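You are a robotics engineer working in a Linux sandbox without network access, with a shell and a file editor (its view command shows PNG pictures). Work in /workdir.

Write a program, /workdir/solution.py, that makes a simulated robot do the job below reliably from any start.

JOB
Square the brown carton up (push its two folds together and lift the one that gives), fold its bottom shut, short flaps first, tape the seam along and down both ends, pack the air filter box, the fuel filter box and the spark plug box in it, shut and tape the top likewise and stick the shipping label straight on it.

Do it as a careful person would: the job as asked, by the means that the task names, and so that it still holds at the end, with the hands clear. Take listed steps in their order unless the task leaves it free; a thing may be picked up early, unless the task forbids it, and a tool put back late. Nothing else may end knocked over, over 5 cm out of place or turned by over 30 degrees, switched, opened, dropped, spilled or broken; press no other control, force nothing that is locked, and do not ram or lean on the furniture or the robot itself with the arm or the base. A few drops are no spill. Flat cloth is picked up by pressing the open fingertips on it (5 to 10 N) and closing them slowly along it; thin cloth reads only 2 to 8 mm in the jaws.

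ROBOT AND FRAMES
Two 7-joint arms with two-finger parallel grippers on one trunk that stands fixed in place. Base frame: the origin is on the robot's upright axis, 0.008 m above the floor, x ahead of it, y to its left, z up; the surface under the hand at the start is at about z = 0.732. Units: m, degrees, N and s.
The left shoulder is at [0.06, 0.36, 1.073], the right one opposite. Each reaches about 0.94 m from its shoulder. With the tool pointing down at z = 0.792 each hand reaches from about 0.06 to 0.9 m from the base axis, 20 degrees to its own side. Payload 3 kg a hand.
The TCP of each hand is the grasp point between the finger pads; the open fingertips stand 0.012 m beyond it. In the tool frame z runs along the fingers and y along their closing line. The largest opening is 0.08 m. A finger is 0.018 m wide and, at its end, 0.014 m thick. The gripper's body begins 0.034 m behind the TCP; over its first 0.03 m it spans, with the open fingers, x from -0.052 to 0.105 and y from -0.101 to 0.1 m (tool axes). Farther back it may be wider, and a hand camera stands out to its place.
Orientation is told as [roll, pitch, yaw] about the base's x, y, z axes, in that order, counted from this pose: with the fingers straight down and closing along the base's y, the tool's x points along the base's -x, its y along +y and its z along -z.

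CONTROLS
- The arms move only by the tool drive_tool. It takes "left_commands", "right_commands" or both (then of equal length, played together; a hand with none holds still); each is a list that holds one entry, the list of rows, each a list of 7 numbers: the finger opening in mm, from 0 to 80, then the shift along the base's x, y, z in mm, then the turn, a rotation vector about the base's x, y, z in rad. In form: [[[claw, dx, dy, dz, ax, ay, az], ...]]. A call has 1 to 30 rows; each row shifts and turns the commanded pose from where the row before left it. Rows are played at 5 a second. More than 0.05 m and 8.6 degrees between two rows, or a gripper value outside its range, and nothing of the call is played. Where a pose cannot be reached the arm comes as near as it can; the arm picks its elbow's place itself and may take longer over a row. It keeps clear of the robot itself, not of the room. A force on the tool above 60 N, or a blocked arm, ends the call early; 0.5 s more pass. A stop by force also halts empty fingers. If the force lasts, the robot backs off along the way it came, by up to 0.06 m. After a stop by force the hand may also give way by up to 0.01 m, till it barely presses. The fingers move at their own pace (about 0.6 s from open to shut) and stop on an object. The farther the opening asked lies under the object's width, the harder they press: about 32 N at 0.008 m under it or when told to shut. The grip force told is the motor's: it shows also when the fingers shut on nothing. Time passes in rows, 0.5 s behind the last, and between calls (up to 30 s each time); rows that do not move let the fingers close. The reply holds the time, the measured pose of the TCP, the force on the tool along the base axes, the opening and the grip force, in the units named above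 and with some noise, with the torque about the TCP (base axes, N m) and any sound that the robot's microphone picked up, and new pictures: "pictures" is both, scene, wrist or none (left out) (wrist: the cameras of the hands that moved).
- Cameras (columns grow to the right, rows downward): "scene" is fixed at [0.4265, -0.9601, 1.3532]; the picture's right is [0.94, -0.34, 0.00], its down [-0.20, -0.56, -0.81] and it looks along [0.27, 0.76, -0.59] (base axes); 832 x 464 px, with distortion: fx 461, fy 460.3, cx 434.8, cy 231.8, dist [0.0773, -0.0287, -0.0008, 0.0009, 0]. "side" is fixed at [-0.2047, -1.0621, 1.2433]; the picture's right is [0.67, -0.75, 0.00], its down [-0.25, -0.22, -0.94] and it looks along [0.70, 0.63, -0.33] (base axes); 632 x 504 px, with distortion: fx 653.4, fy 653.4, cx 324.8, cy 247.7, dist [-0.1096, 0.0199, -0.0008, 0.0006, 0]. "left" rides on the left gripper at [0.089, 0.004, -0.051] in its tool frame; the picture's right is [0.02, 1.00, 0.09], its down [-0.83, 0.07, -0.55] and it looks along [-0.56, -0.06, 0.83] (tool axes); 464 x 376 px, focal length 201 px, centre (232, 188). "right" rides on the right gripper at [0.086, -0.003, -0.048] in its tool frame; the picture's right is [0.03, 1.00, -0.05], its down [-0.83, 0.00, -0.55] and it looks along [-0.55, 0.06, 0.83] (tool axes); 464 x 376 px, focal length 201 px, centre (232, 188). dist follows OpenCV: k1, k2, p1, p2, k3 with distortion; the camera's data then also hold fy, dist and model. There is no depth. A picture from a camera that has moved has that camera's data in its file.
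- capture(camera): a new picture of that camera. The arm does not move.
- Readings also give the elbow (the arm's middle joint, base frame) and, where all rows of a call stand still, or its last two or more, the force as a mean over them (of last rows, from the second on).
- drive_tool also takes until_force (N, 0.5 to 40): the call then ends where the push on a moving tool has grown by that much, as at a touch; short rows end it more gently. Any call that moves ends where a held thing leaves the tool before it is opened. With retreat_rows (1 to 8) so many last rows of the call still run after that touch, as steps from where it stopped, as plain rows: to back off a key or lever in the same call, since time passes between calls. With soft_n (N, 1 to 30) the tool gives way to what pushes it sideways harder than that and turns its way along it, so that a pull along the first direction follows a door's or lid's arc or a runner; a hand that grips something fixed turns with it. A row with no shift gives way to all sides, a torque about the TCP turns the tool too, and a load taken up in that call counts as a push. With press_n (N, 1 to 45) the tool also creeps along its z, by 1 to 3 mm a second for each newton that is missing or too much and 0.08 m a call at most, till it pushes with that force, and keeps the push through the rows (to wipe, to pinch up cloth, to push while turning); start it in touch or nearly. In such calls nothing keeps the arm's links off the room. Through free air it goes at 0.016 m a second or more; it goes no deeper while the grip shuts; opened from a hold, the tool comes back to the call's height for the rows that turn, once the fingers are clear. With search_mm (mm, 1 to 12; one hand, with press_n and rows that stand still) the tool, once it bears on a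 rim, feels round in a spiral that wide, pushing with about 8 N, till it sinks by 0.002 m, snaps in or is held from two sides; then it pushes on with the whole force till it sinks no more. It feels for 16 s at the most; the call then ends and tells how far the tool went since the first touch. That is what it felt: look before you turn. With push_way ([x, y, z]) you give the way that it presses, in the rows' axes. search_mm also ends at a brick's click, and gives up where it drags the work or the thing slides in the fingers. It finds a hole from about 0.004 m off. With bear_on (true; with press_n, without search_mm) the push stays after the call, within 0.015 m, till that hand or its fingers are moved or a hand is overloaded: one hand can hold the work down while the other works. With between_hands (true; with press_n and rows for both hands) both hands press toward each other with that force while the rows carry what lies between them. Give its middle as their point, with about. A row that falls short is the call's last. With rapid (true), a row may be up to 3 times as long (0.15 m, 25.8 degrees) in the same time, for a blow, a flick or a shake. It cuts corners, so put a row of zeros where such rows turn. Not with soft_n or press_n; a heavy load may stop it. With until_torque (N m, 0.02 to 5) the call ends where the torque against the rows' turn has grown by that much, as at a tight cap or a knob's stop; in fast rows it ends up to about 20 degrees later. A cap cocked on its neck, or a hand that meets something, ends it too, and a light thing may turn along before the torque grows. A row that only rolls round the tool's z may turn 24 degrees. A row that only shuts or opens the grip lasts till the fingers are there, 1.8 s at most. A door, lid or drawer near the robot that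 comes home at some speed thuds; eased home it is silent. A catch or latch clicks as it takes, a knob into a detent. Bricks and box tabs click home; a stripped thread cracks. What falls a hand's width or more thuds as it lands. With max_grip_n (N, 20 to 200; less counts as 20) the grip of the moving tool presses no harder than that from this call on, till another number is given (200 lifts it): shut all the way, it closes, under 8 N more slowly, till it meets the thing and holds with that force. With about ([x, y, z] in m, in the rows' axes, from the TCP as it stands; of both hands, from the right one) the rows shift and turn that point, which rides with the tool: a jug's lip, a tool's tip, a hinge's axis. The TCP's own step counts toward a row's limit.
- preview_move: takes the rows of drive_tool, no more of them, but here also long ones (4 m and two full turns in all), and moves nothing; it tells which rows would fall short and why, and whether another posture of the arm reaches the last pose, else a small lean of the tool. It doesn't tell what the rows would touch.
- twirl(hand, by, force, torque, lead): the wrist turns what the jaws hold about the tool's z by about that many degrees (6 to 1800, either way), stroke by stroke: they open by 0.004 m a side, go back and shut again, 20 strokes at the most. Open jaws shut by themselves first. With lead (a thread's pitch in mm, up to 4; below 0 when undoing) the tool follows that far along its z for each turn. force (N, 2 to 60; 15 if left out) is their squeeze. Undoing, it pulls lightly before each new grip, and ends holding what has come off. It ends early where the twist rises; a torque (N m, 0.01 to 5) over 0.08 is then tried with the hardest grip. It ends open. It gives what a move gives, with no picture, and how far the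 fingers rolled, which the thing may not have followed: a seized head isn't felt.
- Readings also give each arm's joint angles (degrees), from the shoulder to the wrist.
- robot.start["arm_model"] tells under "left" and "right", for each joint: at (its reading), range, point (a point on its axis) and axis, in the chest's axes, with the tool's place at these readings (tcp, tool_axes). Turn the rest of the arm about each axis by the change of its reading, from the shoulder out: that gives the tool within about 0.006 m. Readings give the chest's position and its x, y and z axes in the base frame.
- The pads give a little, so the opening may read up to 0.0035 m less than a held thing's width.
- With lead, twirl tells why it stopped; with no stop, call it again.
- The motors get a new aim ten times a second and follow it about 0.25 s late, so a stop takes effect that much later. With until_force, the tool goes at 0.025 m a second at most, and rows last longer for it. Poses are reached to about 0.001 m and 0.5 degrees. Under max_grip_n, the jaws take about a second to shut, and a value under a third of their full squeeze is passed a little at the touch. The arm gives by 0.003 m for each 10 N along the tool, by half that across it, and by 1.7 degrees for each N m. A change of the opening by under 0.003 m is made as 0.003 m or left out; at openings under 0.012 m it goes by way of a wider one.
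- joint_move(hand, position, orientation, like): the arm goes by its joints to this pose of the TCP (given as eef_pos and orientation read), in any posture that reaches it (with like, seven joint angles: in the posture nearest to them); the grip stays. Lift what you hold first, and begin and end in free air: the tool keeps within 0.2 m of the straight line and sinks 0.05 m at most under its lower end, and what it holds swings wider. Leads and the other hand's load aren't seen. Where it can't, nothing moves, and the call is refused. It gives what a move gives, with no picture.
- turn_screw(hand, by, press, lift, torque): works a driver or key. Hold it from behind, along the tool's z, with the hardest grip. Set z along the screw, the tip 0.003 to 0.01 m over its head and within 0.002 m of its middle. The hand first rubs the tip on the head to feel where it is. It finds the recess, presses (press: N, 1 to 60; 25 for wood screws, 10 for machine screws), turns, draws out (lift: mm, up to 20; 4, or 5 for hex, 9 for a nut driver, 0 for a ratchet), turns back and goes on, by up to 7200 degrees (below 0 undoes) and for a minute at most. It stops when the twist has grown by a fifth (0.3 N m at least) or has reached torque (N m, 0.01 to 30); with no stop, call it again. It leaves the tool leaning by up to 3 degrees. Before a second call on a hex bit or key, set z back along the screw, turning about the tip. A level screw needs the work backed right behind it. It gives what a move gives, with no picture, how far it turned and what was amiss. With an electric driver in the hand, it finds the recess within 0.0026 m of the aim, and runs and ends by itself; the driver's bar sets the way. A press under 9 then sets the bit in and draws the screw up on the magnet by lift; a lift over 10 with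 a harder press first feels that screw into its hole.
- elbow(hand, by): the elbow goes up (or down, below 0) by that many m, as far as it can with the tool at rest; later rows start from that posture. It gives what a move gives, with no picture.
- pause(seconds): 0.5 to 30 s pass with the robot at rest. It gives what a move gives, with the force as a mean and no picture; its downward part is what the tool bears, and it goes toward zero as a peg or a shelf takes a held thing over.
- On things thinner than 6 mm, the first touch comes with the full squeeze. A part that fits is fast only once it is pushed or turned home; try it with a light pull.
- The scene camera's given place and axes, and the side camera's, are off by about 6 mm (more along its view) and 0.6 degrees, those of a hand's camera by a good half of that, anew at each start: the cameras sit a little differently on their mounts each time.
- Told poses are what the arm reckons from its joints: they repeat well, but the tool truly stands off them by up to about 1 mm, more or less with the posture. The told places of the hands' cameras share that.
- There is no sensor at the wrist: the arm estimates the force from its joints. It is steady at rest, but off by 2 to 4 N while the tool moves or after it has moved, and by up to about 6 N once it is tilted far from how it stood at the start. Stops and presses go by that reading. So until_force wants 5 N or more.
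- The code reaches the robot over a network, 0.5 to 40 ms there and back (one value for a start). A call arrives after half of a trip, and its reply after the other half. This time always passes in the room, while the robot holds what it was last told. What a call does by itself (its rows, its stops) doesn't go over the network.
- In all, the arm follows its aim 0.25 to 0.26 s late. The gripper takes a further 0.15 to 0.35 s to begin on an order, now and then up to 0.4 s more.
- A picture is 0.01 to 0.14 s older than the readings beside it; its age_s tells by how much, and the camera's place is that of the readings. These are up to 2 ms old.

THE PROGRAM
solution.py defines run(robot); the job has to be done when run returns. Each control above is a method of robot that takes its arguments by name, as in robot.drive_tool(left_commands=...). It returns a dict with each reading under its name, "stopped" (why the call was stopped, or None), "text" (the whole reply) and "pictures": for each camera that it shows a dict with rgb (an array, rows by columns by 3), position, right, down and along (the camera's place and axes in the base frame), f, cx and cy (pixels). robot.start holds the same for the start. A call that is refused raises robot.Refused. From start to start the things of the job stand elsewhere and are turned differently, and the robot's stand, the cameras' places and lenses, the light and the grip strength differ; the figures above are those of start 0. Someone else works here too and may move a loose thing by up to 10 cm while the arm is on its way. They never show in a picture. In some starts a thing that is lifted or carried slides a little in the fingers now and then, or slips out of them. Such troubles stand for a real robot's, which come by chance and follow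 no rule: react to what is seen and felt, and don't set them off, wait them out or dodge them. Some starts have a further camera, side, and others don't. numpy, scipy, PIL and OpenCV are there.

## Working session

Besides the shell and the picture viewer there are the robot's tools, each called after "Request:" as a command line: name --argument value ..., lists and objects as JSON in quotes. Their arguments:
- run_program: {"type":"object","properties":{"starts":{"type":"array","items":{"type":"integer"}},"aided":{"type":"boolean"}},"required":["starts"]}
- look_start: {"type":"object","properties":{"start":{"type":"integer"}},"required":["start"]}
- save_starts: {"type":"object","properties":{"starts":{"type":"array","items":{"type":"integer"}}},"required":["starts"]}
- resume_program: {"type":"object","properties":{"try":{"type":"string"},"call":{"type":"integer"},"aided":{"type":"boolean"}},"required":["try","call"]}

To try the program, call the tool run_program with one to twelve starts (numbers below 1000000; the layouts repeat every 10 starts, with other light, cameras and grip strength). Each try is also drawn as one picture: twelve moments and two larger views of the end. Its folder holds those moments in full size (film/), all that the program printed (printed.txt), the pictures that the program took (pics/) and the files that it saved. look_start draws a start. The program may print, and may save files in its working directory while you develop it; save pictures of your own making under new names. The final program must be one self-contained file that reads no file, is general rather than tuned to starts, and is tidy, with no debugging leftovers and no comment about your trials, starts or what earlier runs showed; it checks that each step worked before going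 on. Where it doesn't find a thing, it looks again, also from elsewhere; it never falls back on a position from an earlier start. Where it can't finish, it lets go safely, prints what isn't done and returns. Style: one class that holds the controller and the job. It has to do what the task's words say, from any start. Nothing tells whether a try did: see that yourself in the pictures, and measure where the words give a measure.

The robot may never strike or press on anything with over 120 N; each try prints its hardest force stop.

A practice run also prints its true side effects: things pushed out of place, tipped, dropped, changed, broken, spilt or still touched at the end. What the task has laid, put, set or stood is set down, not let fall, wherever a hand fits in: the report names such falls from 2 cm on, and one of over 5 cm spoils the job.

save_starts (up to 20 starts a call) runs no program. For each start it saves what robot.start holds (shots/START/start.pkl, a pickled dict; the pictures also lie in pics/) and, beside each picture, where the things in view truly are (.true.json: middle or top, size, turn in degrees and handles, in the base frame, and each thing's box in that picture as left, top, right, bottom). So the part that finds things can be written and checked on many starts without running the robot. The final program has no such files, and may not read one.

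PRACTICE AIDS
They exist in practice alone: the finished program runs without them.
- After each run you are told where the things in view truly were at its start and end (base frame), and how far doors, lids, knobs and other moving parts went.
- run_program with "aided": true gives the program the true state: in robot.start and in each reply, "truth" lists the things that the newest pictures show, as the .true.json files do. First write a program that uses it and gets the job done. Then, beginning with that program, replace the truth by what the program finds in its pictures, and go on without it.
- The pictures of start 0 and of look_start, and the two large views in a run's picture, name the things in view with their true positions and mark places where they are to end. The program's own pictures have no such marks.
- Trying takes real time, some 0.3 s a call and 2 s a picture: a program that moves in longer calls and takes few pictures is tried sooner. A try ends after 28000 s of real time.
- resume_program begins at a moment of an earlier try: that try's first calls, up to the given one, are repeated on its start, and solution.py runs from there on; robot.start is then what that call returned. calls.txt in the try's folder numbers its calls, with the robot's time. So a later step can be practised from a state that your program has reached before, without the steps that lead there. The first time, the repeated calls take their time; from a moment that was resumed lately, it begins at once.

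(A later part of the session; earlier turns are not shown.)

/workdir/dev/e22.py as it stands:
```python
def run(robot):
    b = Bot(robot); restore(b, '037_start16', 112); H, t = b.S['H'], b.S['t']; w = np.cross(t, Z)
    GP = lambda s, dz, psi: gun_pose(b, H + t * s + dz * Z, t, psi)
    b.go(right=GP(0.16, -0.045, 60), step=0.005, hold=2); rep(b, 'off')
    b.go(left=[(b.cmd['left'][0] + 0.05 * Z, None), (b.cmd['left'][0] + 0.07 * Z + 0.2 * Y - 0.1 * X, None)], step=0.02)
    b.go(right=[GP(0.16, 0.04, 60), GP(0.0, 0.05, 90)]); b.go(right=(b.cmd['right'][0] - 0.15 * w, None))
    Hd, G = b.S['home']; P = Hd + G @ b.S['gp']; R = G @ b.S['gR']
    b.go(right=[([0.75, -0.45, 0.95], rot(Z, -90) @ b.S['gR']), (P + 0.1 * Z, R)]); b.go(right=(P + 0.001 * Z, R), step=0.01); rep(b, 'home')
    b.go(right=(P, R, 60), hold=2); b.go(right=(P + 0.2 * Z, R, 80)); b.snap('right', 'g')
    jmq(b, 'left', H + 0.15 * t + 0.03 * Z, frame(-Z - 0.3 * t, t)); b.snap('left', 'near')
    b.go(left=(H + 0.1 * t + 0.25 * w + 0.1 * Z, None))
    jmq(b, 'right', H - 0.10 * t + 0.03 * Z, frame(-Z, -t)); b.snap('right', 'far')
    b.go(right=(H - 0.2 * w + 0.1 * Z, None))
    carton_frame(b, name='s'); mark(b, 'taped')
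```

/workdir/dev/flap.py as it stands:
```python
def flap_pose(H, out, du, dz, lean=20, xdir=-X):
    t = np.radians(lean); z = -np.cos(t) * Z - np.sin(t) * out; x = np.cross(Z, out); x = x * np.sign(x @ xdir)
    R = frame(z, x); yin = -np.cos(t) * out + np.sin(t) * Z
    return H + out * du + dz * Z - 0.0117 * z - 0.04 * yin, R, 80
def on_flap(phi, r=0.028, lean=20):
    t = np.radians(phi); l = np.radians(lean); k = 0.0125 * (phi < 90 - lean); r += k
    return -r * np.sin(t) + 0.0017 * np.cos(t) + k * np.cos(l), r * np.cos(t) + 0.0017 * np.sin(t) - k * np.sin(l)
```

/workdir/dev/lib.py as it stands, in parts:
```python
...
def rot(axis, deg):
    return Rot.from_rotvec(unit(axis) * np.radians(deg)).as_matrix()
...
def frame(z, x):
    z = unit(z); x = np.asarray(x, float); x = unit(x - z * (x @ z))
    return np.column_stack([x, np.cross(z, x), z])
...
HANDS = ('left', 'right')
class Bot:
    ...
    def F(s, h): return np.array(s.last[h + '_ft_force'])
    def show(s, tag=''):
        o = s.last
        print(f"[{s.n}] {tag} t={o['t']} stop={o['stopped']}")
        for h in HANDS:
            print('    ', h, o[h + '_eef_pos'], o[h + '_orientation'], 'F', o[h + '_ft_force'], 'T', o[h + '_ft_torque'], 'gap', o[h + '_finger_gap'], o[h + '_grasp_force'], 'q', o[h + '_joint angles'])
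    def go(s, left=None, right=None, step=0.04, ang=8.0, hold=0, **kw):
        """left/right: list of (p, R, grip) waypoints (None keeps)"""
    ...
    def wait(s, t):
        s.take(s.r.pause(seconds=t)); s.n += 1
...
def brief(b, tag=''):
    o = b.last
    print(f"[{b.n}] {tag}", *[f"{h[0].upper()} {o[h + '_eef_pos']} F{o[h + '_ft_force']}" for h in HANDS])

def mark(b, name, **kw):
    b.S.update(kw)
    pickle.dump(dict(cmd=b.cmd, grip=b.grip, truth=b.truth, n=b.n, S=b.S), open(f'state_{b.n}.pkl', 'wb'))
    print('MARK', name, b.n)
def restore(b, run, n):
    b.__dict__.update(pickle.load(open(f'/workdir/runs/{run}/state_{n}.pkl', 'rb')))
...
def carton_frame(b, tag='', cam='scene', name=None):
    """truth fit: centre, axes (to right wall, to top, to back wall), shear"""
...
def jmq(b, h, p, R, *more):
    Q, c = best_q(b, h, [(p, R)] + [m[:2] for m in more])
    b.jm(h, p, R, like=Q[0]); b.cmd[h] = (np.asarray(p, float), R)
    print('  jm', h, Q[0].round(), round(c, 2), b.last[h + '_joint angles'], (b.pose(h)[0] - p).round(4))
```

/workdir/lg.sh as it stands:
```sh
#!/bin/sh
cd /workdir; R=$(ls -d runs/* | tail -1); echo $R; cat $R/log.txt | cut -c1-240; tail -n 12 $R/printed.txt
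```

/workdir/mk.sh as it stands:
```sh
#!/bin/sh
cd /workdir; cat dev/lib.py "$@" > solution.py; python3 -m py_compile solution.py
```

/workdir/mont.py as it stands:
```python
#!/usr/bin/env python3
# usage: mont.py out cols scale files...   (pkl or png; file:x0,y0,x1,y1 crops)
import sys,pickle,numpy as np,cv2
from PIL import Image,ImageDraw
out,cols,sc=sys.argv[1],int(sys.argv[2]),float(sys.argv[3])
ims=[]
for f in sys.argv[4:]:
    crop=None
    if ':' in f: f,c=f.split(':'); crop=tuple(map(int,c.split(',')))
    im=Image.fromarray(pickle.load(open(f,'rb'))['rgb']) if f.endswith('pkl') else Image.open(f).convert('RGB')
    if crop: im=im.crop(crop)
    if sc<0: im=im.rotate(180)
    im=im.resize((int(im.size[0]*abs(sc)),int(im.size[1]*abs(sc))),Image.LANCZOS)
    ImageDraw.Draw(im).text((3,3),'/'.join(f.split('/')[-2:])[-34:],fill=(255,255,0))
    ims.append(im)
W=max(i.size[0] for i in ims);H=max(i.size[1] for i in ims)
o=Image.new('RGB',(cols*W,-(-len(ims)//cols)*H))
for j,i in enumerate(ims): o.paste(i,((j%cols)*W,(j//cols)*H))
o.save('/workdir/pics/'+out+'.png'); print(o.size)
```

Request:
resume_program --try "037_start16" --call 112 --aided true

```text
start 16: the program ran to its end; ended at 336 s after 16 calls; force stops 0; side effects: none; picture: runs/038_start16/film.png
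truly, at the start (base frame, m): brown carton middle [0.703, -0.138, 0.747], turned -86.0 degrees; air filter box middle [0.68, 0.252, 0.765], turned 167.0 degrees; brown carton inside top [0.658, -0.141, 0.824], turned -86.0 degrees; fuel filter box middle [0.796, 0.106, 0.765], turned 158.0 degrees; spark plug box middle [0.667, 0.14, 0.759], turned 64.0 degrees; shipping label middle [0.857, 0.215, 0.821], turned -112.0 degrees; brown carton back bottom flap middle [0.625, -0.294, 0.756], turned to 0.0 degrees (shut 90.0, open 0.0); brown carton right bottom flap middle [0.632, -0.328, 0.75], turned to -0.0 degrees (shut 90.0, open 0.0); brown carton back wall middle [0.714, -0.287, 0.756], turned to 178.0 degrees (shut 90.0, open 0.0); brown carton right wall middle [0.716, -0.322, 0.75], turned to 2.0 degrees (shut 90.0, open 0.0); brown carton front bottom flap middle [0.614, -0.144, 0.747], turned to 0.0 degrees (shut 90.0, open 0.0); brown carton left bottom flap middle [0.616, -0.109, 0.754], turned to 0.0 degrees (shut 90.0, open 0.0); brown carton back top flap middle [0.802, -0.281, 0.756], turned to 0.0 degrees (shut 90.0, open 0.0); brown carton left wall middle [0.7, -0.103, 0.754], turned to 2.0 degrees (shut 90.0, open 0.0); brown carton right top flap middle [0.801, -0.316, 0.75], turned to -0.0 degrees (shut 90.0, open 0.0); label feeder middle [0.881, 0.205, 0.783], turned -112.0 degrees
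truly, at the end (base frame, m): brown carton middle [0.636, -0.152, 0.872], turned -20.0 degrees; air filter box middle [0.68, 0.252, 0.765], turned 167.0 degrees; brown carton inside top [0.662, -0.08, 0.917], turned -20.0 degrees; fuel filter box middle [0.796, 0.106, 0.765], turned 158.0 degrees; spark plug box middle [0.667, 0.14, 0.759], turned 64.0 degrees; shipping label middle [0.857, 0.215, 0.821], turned -112.0 degrees; brown carton front bottom flap middle [0.649, -0.116, 0.923], turned to 90.3 degrees (shut 90.0, open 0.0); brown carton left bottom flap middle [0.595, -0.058, 0.919], turned to 90.0 degrees (shut 90.0, open 0.0); brown carton right bottom flap middle [0.735, -0.104, 0.919], turned to 90.0 degrees (shut 90.0, open 0.0); brown carton back wall middle [0.694, -0.01, 0.872], turned to 92.6 degrees (shut 90.0, open 0.0); brown carton back bottom flap middle [0.681, -0.046, 0.923], turned to 90.3 degrees (shut 90.0, open 0.0); brown carton front top flap middle [0.636, -0.152, 0.783], turned to 0.8 degrees (shut 90.0, open 0.0); brown carton left wall middle [0.559, -0.043, 0.872], turned to 87.4 degrees (shut 90.0, open 0.0); brown carton right wall middle [0.77, -0.119, 0.872], turned to 87.4 degrees (shut 90.0, open 0.0); brown carton back top flap middle [0.693, -0.01, 0.783], turned to 1.0 degrees (shut 90.0, open 0.0); brown carton left top flap middle [0.559, -0.043, 0.787], turned to -0.0 degrees (shut 90.0, open 0.0)
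truly, parts that move: brown carton back bottom flap turns from 90 (shut) to 0 (open) degrees: 0 at the start, 0 to 90.3 on the way, 90.3 at the end; brown carton right bottom flap turns from 90 (shut) to 0 (open) degrees: -0 at the start, -0 to 90 on the way, 90 at the end; brown carton back wall turns from 90 (shut) to 0 (open) degrees: 178 at the start, 92.6 to 178 on the way, 92.6 at the end; brown carton right wall turns from 90 (shut) to 0 (open) degrees: 2 at the start, 2 to 87.4 on the way, 87.4 at the end; brown carton front bottom flap turns from 90 (shut) to 0 (open) degrees: 0 at the start, 0 to 90.3 on the way, 90.3 at the end; brown carton left bottom flap turns from 90 (shut) to 0 (open) degrees: 0 at the start, 0 to 90 on the way, 90 at the end; brown carton back top flap turns from 90 (shut) to 0 (open) degrees: 0 at the start, 0 to 1 on the way, 1 at the end; brown carton left wall turns from 90 (shut) to 0 (open) degrees: 2 at the start, 2 to 87.4 on the way, 87.4 at the end
```

```bash
cd /workdir && ./lg.sh; R=$(ls -d runs/* | tail -1); python mont.py m 2 1.5 $R/{near,far,g}.pkl $R/sscene.pkl:150,30,614,406
```

```text
runs/038_start16
   TEXT ['taken']
[113] off roller [159.    1.7 -46.4] psi 60.0 F [2.9, 2.5, -3.7] T [-0.11, 0.24, 0.45] gap 0.022 58.5 L [1.8, 0.5, 14.7] 0.9392
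[118] home roller [-401.4  418.6 -149. ] psi -0.0 F [-0.3, 0.4, -3.9] T [-0.02, -0.03, 0.06] gap 0.022 58.4 L [1.6, 1.8, -0.5] 0.9995
  jm left [ 42.  13.  -1. 126. -12.  26.  31.] 0.0 [42.5, 12.6, -2.1, 125.9, -12.5, 26.5, 31.0] [-0.     -0.0001 -0.0003]
  jm right [  16.   41.    5.   75.   -4.   64. -139.] 0.0 [14.7, 41.3, 6.4, 75.0, -4.9, 64.0, -138.0] [ 0.0004 -0.001   0.0005]
  CARTON  [ 0.6647 -0.081   0.872 ] u [ 0.941 -0.338  0.   ] top [ 0.  0. -1.] th 87.4 {'bb': 90.3, 'bt': 1.0, 'fb': 90.3, 'ft': 0.8, 'lb': 90.0, 'rb': 90.0}
MARK taped 128
(1392, 1128)
```

View /workdir/pics/m.png

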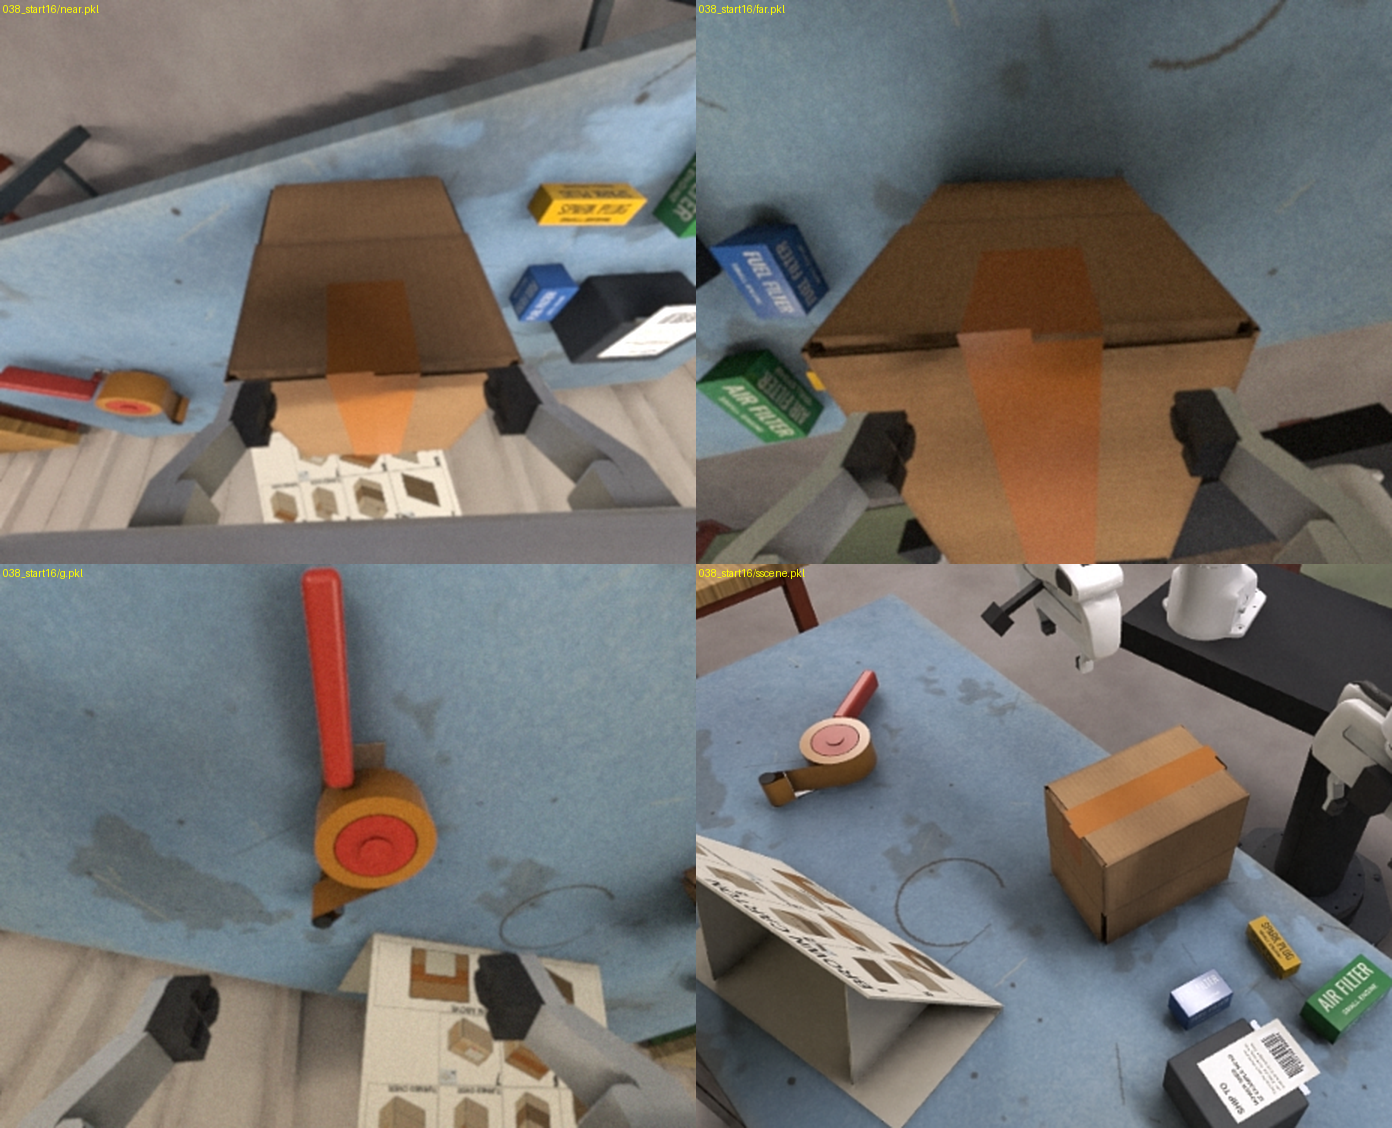

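```bash
cd /workdir
cat > dev/turn.py <<'E'
def clamp(G, ax, side, a, gap, half, de=10, op=50):
    inw = -side * ax; de = np.radians(de); d = rot(ax, a) @ -Z
    R = frame(inw * np.cos(de) + d * np.sin(de), -d)
    return G + side * ax * (half + gap) - R @ [0.0087, 0, 0.0117], R, op
def turn90(b, G, ax, a0, G1, zt, half, top, sgn=-1, g=-0.008, first=True):
    both = lambda L, **k: b.go(left=[clamp(c, ax, -1, a, g, half) for c, a, g in L], right=[clamp(c, ax, 1, a, g, half) for c, a, g in L], **k)
    if first:
        for h, sd in (('left', -1), ('right', 1)):
            jmq(b, h, *clamp(G + 0.15 * Z, ax, sd, a0, 0.07, half)[:2], clamp(G, ax, sd, a0, 0, half), clamp(G1, ax, sd, a0 + sgn * 45, 0, half), clamp(G1, ax, sd, a0 + sgn * 90, 0, half))
    both([(G + 0.01 * Z, a0, 0.03), (G, a0, 0.015)]); b.show('pre')
    both([(G, a0, g)], step=0.006, hold=2); brief(b, 'sq')
    t0 = G * [1, 1, 0] + Z * (zt + top); t1 = G1 * [1, 1, 0] + Z * (zt + top)
    both([(t0, a0, g)] + [(t0 + (t1 - t0) * k / 20, a0 + sgn * 4.5 * k, g) for k in range(1, 21)], step=0.012, hold=2)
    both([(G1 + 0.001 * Z, a0 + sgn * 90, g)], step=0.008, hold=2); b.show('down')
    both([(G1, a0 + sgn * 90, 0.015)], step=0.006); both([(G1 + 0.02 * Z, a0 + sgn * 90, 0.03)])
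    return carton_frame(b, 'stood', name='s')
E
cat > dev/e23.py <<'E'
def off_flap(phi, r=0.05, lean=20):
    t = np.radians(phi); return r * np.sin(t) - 0.0017 * np.cos(t), r * np.cos(t) + 0.0017 * np.sin(t)
def run(robot):
    b = Bot(robot); restore(b, '038_start16', 128); zt = 0.746
    C, R, th = carton_frame(b); u = R[:, 0]; w = np.cross(Z, u); P = C * [1, 1, 0] + zt * Z
    C, R, th = turn90(b, C, -w, 45, P + 0.1135 * Z, zt, 0.0785, 0.185)
    C, R, th = turn90(b, C + 0.035 * R[:, 1], -w, 65, P + 0.0872 * Z, zt, 0.0785, 0.16, first=False)
    b.go(left=(b.cmd['left'][0] + 0.15 * Z + 0.05 * w, None), right=(b.cmd['right'][0] + 0.15 * Z - 0.05 * w, None))
    mark(b, 'upright')
    u = -R[:, 0]; w = np.cross(Z, u); H = C + 0.0505 * Z
    both = lambda L, **k: b.go(left=[flap_pose(H + 0.0767 * w, w, *a) for a in L], right=[flap_pose(H - 0.0767 * w, -w, *a) for a in L], **k)
    for h, sd in (('left', 1), ('right', -1)): jmq(b, h, *flap_pose(H + 0.0767 * w * sd, w * sd, 0.03, 0.13)[:2])
    both([(-0.012, 0.09), (-0.012, 0.05)], hold=2); brief(b)
    for phi in (20, 40, 60, 80, 100):
        both([off_flap(phi - 10), off_flap(phi)], step=0.006, hold=2); brief(b, phi); carton_frame(b, name='a')
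        if np.linalg.norm(b.F('left')) > 15: break
    b.wait(20)
    both([off_flap(p) for p in range(phi, 30, -10)] + [(0.03, 0.13)], step=0.01); carton_frame(b, name='b')
    mark(b, 'spread')
E
./mk.sh dev/turn.py dev/flap.py dev/e23.py
```

```text
(no output)
```

Request:
resume_program --try "038_start16" --call 128 --aided true

```text
start 16: the program ran to its end; ended at 417 s after 34 calls; force stops 0; side effects: none; picture: runs/039_start16/film.png
truly, at the start (base frame, m): brown carton middle [0.703, -0.138, 0.747], turned -86.0 degrees; air filter box middle [0.68, 0.252, 0.765], turned 167.0 degrees; brown carton inside top [0.658, -0.141, 0.824], turned -86.0 degrees; fuel filter box middle [0.796, 0.106, 0.765], turned 158.0 degrees; spark plug box middle [0.667, 0.14, 0.759], turned 64.0 degrees; shipping label middle [0.857, 0.215, 0.821], turned -112.0 degrees; brown carton back bottom flap middle [0.625, -0.294, 0.756], turned to 0.0 degrees (shut 90.0, open 0.0); brown carton right bottom flap middle [0.632, -0.328, 0.75], turned to -0.0 degrees (shut 90.0, open 0.0); brown carton back wall middle [0.714, -0.287, 0.756], turned to 178.0 degrees (shut 90.0, open 0.0); brown carton right wall middle [0.716, -0.322, 0.75], turned to 2.0 degrees (shut 90.0, open 0.0); brown carton front bottom flap middle [0.614, -0.144, 0.747], turned to 0.0 degrees (shut 90.0, open 0.0); brown carton left bottom flap middle [0.616, -0.109, 0.754], turned to 0.0 degrees (shut 90.0, open 0.0); brown carton back top flap middle [0.802, -0.281, 0.756], turned to 0.0 degrees (shut 90.0, open 0.0); brown carton left wall middle [0.7, -0.103, 0.754], turned to 2.0 degrees (shut 90.0, open 0.0); brown carton right top flap middle [0.801, -0.316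, 0.75], turned to -0.0 degrees (shut 90.0, open 0.0); label feeder middle [0.881, 0.205, 0.783], turned -112.0 degrees
truly, at the end (base frame, m): brown carton middle [0.637, -0.153, 0.798], turned 160.0 degrees; air filter box middle [0.68, 0.252, 0.765], turned 167.0 degrees; brown carton inside top [0.663, -0.081, 0.753], turned 160.0 degrees; fuel filter box middle [0.796, 0.106, 0.765], turned 158.0 degrees; spark plug box middle [0.66, 0.117, 0.759], turned 64.0 degrees; shipping label middle [0.857, 0.215, 0.821], turned -112.0 degrees; brown carton back top flap middle [0.694, 0.024, 0.869], turned to -57.6 degrees (shut 90.0, open 0.0); brown carton front top flap middle [0.626, -0.184, 0.869], turned to -57.7 degrees (shut 90.0, open 0.0); brown carton back wall middle [0.683, -0.007, 0.798], turned to 92.5 degrees (shut 90.0, open 0.0); brown carton right top flap middle [0.555, -0.042, 0.883], turned to 0.1 degrees (shut 90.0, open 0.0); brown carton left top flap middle [0.765, -0.118, 0.883], turned to -0.0 degrees (shut 90.0, open 0.0); brown carton back bottom flap middle [0.67, -0.043, 0.747], turned to 90.2 degrees (shut 90.0, open 0.0); brown carton front bottom flap middle [0.65, -0.117, 0.747], turned to 90.2 degrees (shut 90.0, open 0.0); brown carton right wall middle [0.555, -0.042, 0.798], turned to 87.5 degrees (shut 90.0, open 0.0); brown carton left wall middle [0.765, -0.118, 0.798], turned to 87.5 degrees (shut 90.0, open 0.0); brown carton right bottom flap middle [0.591, -0.054, 0.751], turned to 89.9 degrees (shut 90.0, open 0.0)
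truly, parts that move: brown carton back bottom flap turns from 90 (shut) to 0 (open) degrees: 0 at the start, 0 to 90.3 on the way, 90.2 at the end; brown carton right bottom flap turns from 90 (shut) to 0 (open) degrees: -0 at the start, -0 to 90 on the way, 89.9 at the end; brown carton back wall turns from 90 (shut) to 0 (open) degrees: 178 at the start, 92.5 to 178 on the way, 92.5 at the end; brown carton right wall turns from 90 (shut) to 0 (open) degrees: 2 at the start, 2 to 87.5 on the way, 87.5 at the end; brown carton front bottom flap turns from 90 (shut) to 0 (open) degrees: 0 at the start, 0 to 90.3 on the way, 90.2 at the end; brown carton left bottom flap turns from 90 (shut) to 0 (open) degrees: 0 at the start, 0 to 90 on the way, 89.9 at the end; brown carton back top flap turns from 90 (shut) to 0 (open) degrees: 0 at the start, -97.2 to 1 on the way, -57.6 at the end; brown carton left wall turns from 90 (shut) to 0 (open) degrees: 2 at the start, 2 to 87.5 on the way, 87.5 at the end
```

```bash
cd /workdir && ./lg.sh
```

```text
runs/039_start16
   TEXT ['taken']
  CARTON  [ 0.6647 -0.081   0.872 ] u [ 0.941 -0.338  0.   ] top [ 0.  0. -1.] th 87.4 {'bb': 90.3, 'bt': 1.0, 'fb': 90.3, 'ft': 0.8, 'lb': 90.0, 'rb': 90.0}
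  jm left [ 4. 44.  4. 81. 79. 89. 10.] 0.11 [4.5, 44.2, 3.9, 80.4, 78.6, 89.0, 9.9] [-0.0004 -0.0003  0.    ]
  jm right [  1.   8.  -5. 135. 105.  71. -10.] 0.18 [1.3, 8.2, -5.1, 135.5, 105.3, 71.3, -10.3] [-0.0001 -0.0004 -0.0005]
[132] pre t=345.7 stop=None
     left [0.7045, 0.0175, 0.8673] [-80.3, 44.2, -6.0] F [0.3, 1.0, -0.4] T [-0.12, 0.29, 0.1] gap 0.05 0.0 q [8.7, 58.7, 5.1, 76.6, 81.0, 83.0, -0.1]
     right [0.6329, -0.1829, 0.8673] [80.2, 43.9, -33.8] F [1.2, 1.6, -0.6] T [0.07, -0.07, 0.27] gap 0.05 0.0 q [3.2, 31.6, -1.2, 126.2, 115.1, 73.3, -25.2]
[133] sq L [0.7013, 0.0047, 0.8667] F[6.1, 13.5, -0.5] R [0.6396, -0.1685, 0.8674] F[-4.0, -11.4, 2.8]
[135] down t=356.1 stop=None
     left [0.6929, 0.0071, 0.8586] [80.3, 44.4, 146.8] F [5.9, 12.5, 4.7] T [-0.44, 0.73, 0.11] gap 0.05 0.0 q [10.7, 68.4, 3.0, 60.0, 73.3, 95.3, 95.5]
     right [0.6311, -0.1661, 0.8561] [-80.3, 44.2, 173.8] F [-4.3, -11.0, 3.1] T [0.15, -0.02, 0.68] gap 0.05 0.0 q [-0.7, 37.2, 2.2, 118.1, 99.3, 76.7, 69.7]
  CARTON stood [ 0.6654 -0.081   0.859 ] u [ 0.015  0.043 -0.999] top [-0.934  0.358  0.002] th 87.4 {'bb': 90.3, 'bt': 1.0, 'fb': 90.3, 'lb': 90.0, 'rb': 90.0}
[139] pre t=361.7 stop=None
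     left [0.6771, 0.0316, 0.8647] [-83.0, 24.3, -8.1] F [2.9, 5.0, 15.6] T [1.26, 0.56, -0.17] gap 0.05 0.1 q [6.1, 53.5, 7.3, 87.0, 81.7, 80.9, -25.1]
     right [0.6016, -0.1709, 0.8568] [85.4, 24.6, -30.7] F [1.9, 2.3, 0.0] T [-0.35, -0.1, 0.15] gap 0.05 0.1 q [3.9, 31.4, -0.6, 131.5, 120.0, 77.2, -50.5]
[140] sq L [0.6718, 0.0176, 0.8642] F[6.0, 17.0, 16.5] R [0.6093, -0.1563, 0.8569] F[-1.9, -8.7, 2.6]
   TEXT ['the left wrist leant on something, up to 8 N']
[142] down t=371.9 stop=None
     left [0.6933, 0.0065, 0.8293] [69.3, 63.7, 137.5] F [6.3, 12.3, 0.8] T [-0.2, 0.42, -0.09] gap 0.0502 0.5 q [10.3, 69.2, 4.4, 61.8, 72.2, 90.4, 73.3]
     right [0.6322, -0.1672, 0.8267] [-69.2, 63.2, -176.9] F [-2.7, -10.3, -0.3] T [-0.08, -0.03, 0.53] gap 0.05 0.2 q [-0.3, 39.8, 2.5, 117.6, 102.0, 73.4, 47.3]
   TEXT ['the left wrist leant on something, up to 24 N']
   OFF left 0.0054 0.8 [9.5, 69.8, 4.3, 60.6, 71.6, 91.6, 73.5]
   TEXT ['the left wrist leant on something, up to 16 N']
  CARTON stood [ 0.66   -0.0799  0.798 ] u [-0.94   0.342  0.   ] top [-0. -0.  1.] th 87.5 {'bb': 90.3, 'bt': 1.0, 'fb': 90.2, 'lb': 90.0, 'rb': 90.0}
   OFF left 0.0049 0.5 [4.4, 53.2, 2.0, 67.1, 71.4, 100.0, 82.6]
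MARK upright 146
  jm left [17. 35.  5. 83. 20. 63. -9.] 0.01 [17.6, 35.4, 3.6, 82.6, 20.0, 63.4, -8.9] [ 0.     -0.0005 -0.0001]
  jm right [  9.   6.   3. 128.  28.  38.  10.] 0.01 [8.9, 6.7, 2.8, 128.3, 28.1, 37.6, 10.3] [ 0.0006  0.0007 -0.0007]
[149]  L [0.696, 0.02, 0.8958] F[1.0, 0.7, 0.0] R [0.6229, -0.1796, 0.8956] F[1.4, 1.1, -2.9]
[150] 20 L [0.7042, 0.0432, 0.8928] F[-3.3, -6.5, 0.5] R [0.6144, -0.203, 0.8937] F[3.5, 6.9, -2.5]
  CARTON  [ 0.659  -0.0806  0.7981] u [-0.94   0.342 -0.   ] top [0.001 0.002 1.   ] th 87.5 {'bb': 90.3, 'bt': -18.3, 'fb': 90.2, 'ft': -17.2, 'lb': 90.0, 'rb': 90.0}
[152] 40 L [0.709, 0.0565, 0.8859] F[-2.0, -5.7, 2.7] R [0.6094, -0.217, 0.8864] F[2.7, 9.2, -0.7]
  CARTON  [ 0.6593 -0.0802  0.798 ] u [-0.94   0.342 -0.   ] top [-0. -0.  1.] th 87.5 {'bb': 90.3, 'bt': -36.1, 'fb': 90.2, 'ft': -34.8, 'rb': 89.9}
[154] 60 L [0.7134, 0.0679, 0.8739] F[-3.0, -6.6, 2.8] R [0.6055, -0.2287, 0.8747] F[0.5, 7.2, 2.8]
  CARTON  [ 0.6598 -0.0802  0.798 ] u [-0.94   0.342 -0.   ] top [-0. -0.  1.] th 87.5 {'bb': 90.2, 'bt': -56.6, 'fb': 90.2, 'ft': -55.1, 'rb': 89.9}
[156] 80 L [0.7166, 0.0748, 0.8582] F[-2.2, -4.4, 4.3] R [0.6034, -0.2359, 0.859] F[1.0, 5.2, 3.6]
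  CARTON  [ 0.66  -0.08   0.798] u [-0.94   0.341 -0.   ] top [0. 0. 1.] th 87.5 {'bb': 90.2, 'bt': -77.3, 'fb': 90.2, 'ft': -75.9, 'rb': 89.9}
[158] 100 L [0.7173, 0.0764, 0.8426] F[-2.0, -0.8, 6.7] R [0.6031, -0.2374, 0.8414] F[1.7, 1.8, 5.7]
  CARTON  [ 0.6603 -0.08    0.798 ] u [-0.941  0.339 -0.   ] top [-0.  0.  1.] th 87.5 {'bb': 90.2, 'bt': -96.4, 'fb': 90.2, 'ft': -96.6, 'lb': 89.9, 'rb': 89.9}
  CARTON  [ 0.66  -0.08   0.798] u [-0.94   0.341 -0.   ] top [0. 0. 1.] th 87.5 {'bb': 90.2, 'bt': -57.6, 'fb': 90.2, 'ft': -57.7, 'rb': 89.9}
MARK spread 162
```

```bash
cd /workdir
cat >> dev/flap.py <<'E'
def off_flap(phi, r=0.05, lean=20):
    t = np.radians(phi); return r * np.sin(t) - 0.0017 * np.cos(t), r * np.cos(t) + 0.0017 * np.sin(t)
E
cat > dev/e24.py <<'E'
def run(robot):
    b = Bot(robot); restore(b, '039_start16', 162); zt = 0.746
    C, R, th = carton_frame(b); u = -R[:, 0]; w = np.cross(Z, u); H = C + 0.0505 * Z; Hs = C + 0.047 * Z
    long = lambda L, **k: b.go(left=[flap_pose(H + 0.0767 * w, w, *a) for a in L], right=[flap_pose(H - 0.0767 * w, -w, *a) for a in L], **k)
    sp = dict(left=lambda a: flap_pose(Hs - 0.1117 * u, -u, *a, lean=15, xdir=w), right=lambda a: flap_pose(Hs + 0.1117 * u, u, *a, lean=0, xdir=-w))
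    short = lambda L, **k: b.go(left=[sp['left'](a) for a in L], right=[sp['right'](a) for a in L], **k)
    for over in (100, 128):
        long([(0.15, 0.15)])
        for h in HANDS: jmq(b, h, *sp[h]((0.0, 0.11))[:2])
        if over == 100: short([(0.02, 0.09), (0.02, 0.05)] + [on_flap(p, 0.036, 0) for p in range(0, 60, 10)], step=0.008)
        short([on_flap(p, 0.032, 0) for p in np.linspace(60, over, 6)], step=0.008, hold=2); brief(b); carton_frame(b, 'over', name='a'); b.wait(20)
        short([on_flap(p, 0.032, 0) for p in np.linspace(over, 50, 6)] + [(0, 0.12)], step=0.01); carton_frame(b, 'rest')
        long([(0.15, 0.15)])
        if over == 100: long([(0.09, 0.06), (0.09, 0.02), (0.06, 0.03), (0.03, 0.04)], step=0.008)
        else: long([(0.05, 0.045)])
        for p in range(0, 101, 10):
            long([on_flap(p, 0.036)], step=0.005, hold=2); brief(b, p); carton_frame(b, name='b')
            if max(np.linalg.norm(b.F(h)) for h in HANDS) > 20: break
        else: break
        long([on_flap(0, 0.036), (0.05, 0.06)], step=0.01)
E
./mk.sh dev/turn.py dev/flap.py dev/e24.py; sed -i "s/cat \$R\/log.txt |/cat \$R\/log.txt | sed \"s\/'[bflr]b': \\\\(89\\\\|90\\\\).[0-9],\\\\? \\\\?\/\/g\" |/" lg.sh; cat lg.sh
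```

```text
#!/bin/sh
cd /workdir; R=$(ls -d runs/* | tail -1); echo $R; cat $R/log.txt | sed "s/'[bflr]b': \(89\|90\).[0-9],\? \?//g" | cut -c1-240; tail -n 12 $R/printed.txt
```

Request:
resume_program --try "039_start16" --call 162 --aided true

```text
start 16: the program ran to its end; ended at 519 s after 36 calls; force stops 0; side effects: none; picture: runs/040_start16/film.png
truly, at the start (base frame, m): brown carton middle [0.703, -0.138, 0.747], turned -86.0 degrees; air filter box middle [0.68, 0.252, 0.765], turned 167.0 degrees; brown carton inside top [0.658, -0.141, 0.824], turned -86.0 degrees; fuel filter box middle [0.796, 0.106, 0.765], turned 158.0 degrees; spark plug box middle [0.667, 0.14, 0.759], turned 64.0 degrees; shipping label middle [0.857, 0.215, 0.821], turned -112.0 degrees; brown carton back bottom flap middle [0.625, -0.294, 0.756], turned to 0.0 degrees (shut 90.0, open 0.0); brown carton right bottom flap middle [0.632, -0.328, 0.75], turned to -0.0 degrees (shut 90.0, open 0.0); brown carton back wall middle [0.714, -0.287, 0.756], turned to 178.0 degrees (shut 90.0, open 0.0); brown carton right wall middle [0.716, -0.322, 0.75], turned to 2.0 degrees (shut 90.0, open 0.0); brown carton front bottom flap middle [0.614, -0.144, 0.747], turned to 0.0 degrees (shut 90.0, open 0.0); brown carton left bottom flap middle [0.616, -0.109, 0.754], turned to 0.0 degrees (shut 90.0, open 0.0); brown carton back top flap middle [0.802, -0.281, 0.756], turned to 0.0 degrees (shut 90.0, open 0.0); brown carton left wall middle [0.7, -0.103, 0.754], turned to 2.0 degrees (shut 90.0, open 0.0); brown carton right top flap middle [0.801, -0.316, 0.75], turned to -0.0 degrees (shut 90.0, open 0.0); label feeder middle [0.881, 0.205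, 0.783], turned -112.0 degrees
truly, at the end (base frame, m): brown carton middle [0.633, -0.152, 0.798], turned 162.0 degrees; air filter box middle [0.68, 0.252, 0.765], turned 167.0 degrees; fuel filter box middle [0.796, 0.106, 0.765], turned 158.0 degrees; spark plug box middle [0.648, 0.123, 0.759], turned 65.0 degrees; shipping label middle [0.857, 0.215, 0.821], turned -112.0 degrees; brown carton front top flap middle [0.632, -0.157, 0.887], turned to -7.2 degrees (shut 90.0, open 0.0); brown carton back top flap middle [0.683, -0.002, 0.886], turned to -7.7 degrees (shut 90.0, open 0.0); brown carton back wall middle [0.682, -0.007, 0.798], turned to 90.2 degrees (shut 90.0, open 0.0); brown carton left top flap middle [0.729, -0.103, 0.854], turned to 75.5 degrees (shut 90.0, open 0.0); brown carton right top flap middle [0.586, -0.056, 0.856], turned to 73.5 degrees (shut 90.0, open 0.0); brown carton front bottom flap middle [0.645, -0.116, 0.747], turned to 90.0 degrees (shut 90.0, open 0.0); brown carton back bottom flap middle [0.67, -0.043, 0.747], turned to 90.0 degrees (shut 90.0, open 0.0); brown carton left wall middle [0.764, -0.115, 0.798], turned to 89.8 degrees (shut 90.0, open 0.0); brown carton right wall middle [0.551, -0.044, 0.798], turned to 89.8 degrees (shut 90.0, open 0.0); brown carton left bottom flap middle [0.727, -0.103, 0.751], turned to 89.7 degrees (shut 90.0, open 0.0); brown carton right bottom flap middle [0.588, -0.056, 0.751], turned to 89.7 degrees (shut 90.0, open 0.0)
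truly, parts that move: brown carton back bottom flap turns from 90 (shut) to 0 (open) degrees: 0 at the start, 0 to 90.3 on the way, 90 at the end; brown carton right bottom flap turns from 90 (shut) to 0 (open) degrees: -0 at the start, -0 to 90 on the way, 89.7 at the end; brown carton back wall turns from 90 (shut) to 0 (open) degrees: 178 at the start, 90.2 to 178 on the way, 90.2 at the end; brown carton right wall turns from 90 (shut) to 0 (open) degrees: 2 at the start, 2 to 89.8 on the way, 89.8 at the end; brown carton front bottom flap turns from 90 (shut) to 0 (open) degrees: 0 at the start, 0 to 90.3 on the way, 90 at the end; brown carton left bottom flap turns from 90 (shut) to 0 (open) degrees: 0 at the start, 0 to 90 on the way, 89.7 at the end; brown carton back top flap turns from 90 (shut) to 0 (open) degrees: 0 at the start, -97.4 to 9.8 on the way, -7.7 at the end; brown carton left wall turns from 90 (shut) to 0 (open) degrees: 2 at the start, 2 to 89.8 on the way, 89.8 at the end
```

```bash
cd /workdir && ./lg.sh
```

```text
runs/040_start16
   TEXT ['taken']
  CARTON  [ 0.6603 -0.08    0.798 ] u [-0.94   0.342 -0.   ] top [-0.  0.  1.] th 87.5 {'bt': -57.8, 'ft': -57.8, }
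  jm left [ 45.  12.  -4. 126.  -9.  28. -61.] 0.0 [44.4, 11.7, -3.5, 126.2, -9.6, 28.5, -61.5] [-0.0008 -0.0005  0.0004]
  jm right [ 17.  51.  -0.  56.   0.  73. -53.] 0.0 [15.9, 51.2, 2.2, 55.7, -1.9, 73.1, -52.3] [-0.0002  0.0009 -0.0003]
[168]  L [0.5494, -0.0384, 0.8453] F[7.6, 2.3, 4.0] R [0.7717, -0.1201, 0.8549] F[-3.2, -0.9, 5.3]
  CARTON over [ 0.66   -0.0795  0.798 ] u [-0.945  0.326 -0.   ] top [-0. -0.  1.] th 87.5 {'bt': -57.7, 'ft': -57.8, 'lt': 94.7, 'rt': 93.6}
  CARTON rest [ 0.6596 -0.0795  0.798 ] u [-0.944  0.329 -0.   ] top [-0.     0.001  1.   ] th 87.5 {'bt': -57.7, 'ft': -57.8, 'lt': 56.8, 'rt': 56.0}
[175] 0 L [0.7056, 0.0446, 0.8907] F[2.3, 4.0, 0.8] R [0.6155, -0.2053, 0.8903] F[-0.6, -3.1, -2.0]
  CARTON  [ 0.6595 -0.0812  0.799 ] u [-0.944  0.331 -0.001] top [0.003 0.012 1.   ] th 87.5 {'bt': 0.7, 'ft': 1.0, 'lt': 56.7, 'rt': 55.9}
[177] 10 L [0.706, 0.0443, 0.8912] F[6.9, 16.4, 0.3] R [0.6181, -0.2022, 0.8892] F[-5.1, -14.7, -1.8]
  CARTON  [ 0.6619 -0.0796  0.7986] u [-0.947  0.32  -0.   ] top [0.002 0.007 1.   ] th 87.5 {'bt': 1.1, 'ft': 1.2, 'lt': 56.7, 'rt': 55.9}
[179] 20 L [0.7063, 0.041, 0.8909] F[9.1, 24.0, 3.0] R [0.6206, -0.1977, 0.888] F[-8.2, -21.2, -1.1]
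  CARTON  [ 0.6635 -0.078   0.798 ] u [-0.959  0.284  0.   ] top [-0. -0.  1.] th 89.8 {'bt': 4.7, 'ft': 4.8, 'lt': 56.9, 'rt': 56.1}
  jm left [ 45.  12.  -4. 126.  -9.  28. -61.] 0.0 [42.7, 11.8, -2.1, 126.3, -9.8, 28.2, -61.1] [ 0.0004  0.0006 -0.0002]
  jm right [ 17.  51.  -0.  56.   0.  73. -53.] 0.0 [16.8, 51.4, 0.7, 55.4, -0.7, 73.3, -52.5] [0.0004 0.0005 0.0005]
[185]  L [0.5435, -0.0365, 0.8296] F[5.6, -0.2, 4.3] R [0.7771, -0.1225, 0.8399] F[-2.7, -0.8, 4.7]
  CARTON over [ 0.659 -0.081  0.798] u [-0.949  0.314 -0.   ] top [-0. -0.  1.] th 89.8 {'bt': -13.7, 'ft': -14.3, 'lt': 124.6, 'rt': 121.2}
  CARTON rest [ 0.658 -0.081  0.798] u [-0.949  0.314 -0.   ] top [-0. -0.  1.] th 89.8 {'bt': -13.7, 'ft': -14.3, 'lt': 75.6, 'rt': 73.6}
[192] 0 L [0.706, 0.0439, 0.8905] F[4.9, 4.7, 0.7] R [0.6157, -0.2047, 0.89] F[0.8, -2.8, 0.2]
  CARTON  [ 0.6583 -0.079   0.798 ] u [-0.95   0.313 -0.   ] top [-0. -0.  1.] th 89.8 {'bt': 2.2, 'ft': 1.2, 'lt': 75.5, 'rt': 73.5}
[194] 10 L [0.7041, 0.0372, 0.8902] F[4.3, 7.6, 1.1] R [0.6181, -0.1976, 0.8894] F[-0.7, -5.4, -1.1]
  CARTON  [ 0.658  -0.0791  0.798 ] u [-0.95   0.313 -0.   ] top [-0. -0.  1.] th 89.8 {'bt': 9.3, 'ft': 9.8, 'lt': 75.5, 'rt': 73.6}
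[196] 20 L [0.7046, 0.0362, 0.89] F[8.4, 18.4, 3.1] R [0.6204, -0.1946, 0.8891] F[-6.9, -16.8, 2.0]
  CARTON  [ 0.6595 -0.0787  0.798 ] u [-0.951  0.309 -0.   ] top [-0. -0.  1.] th 89.8 {'bt': 9.8, 'ft': 10.4, 'lt': 75.5, 'rt': 73.8}
```

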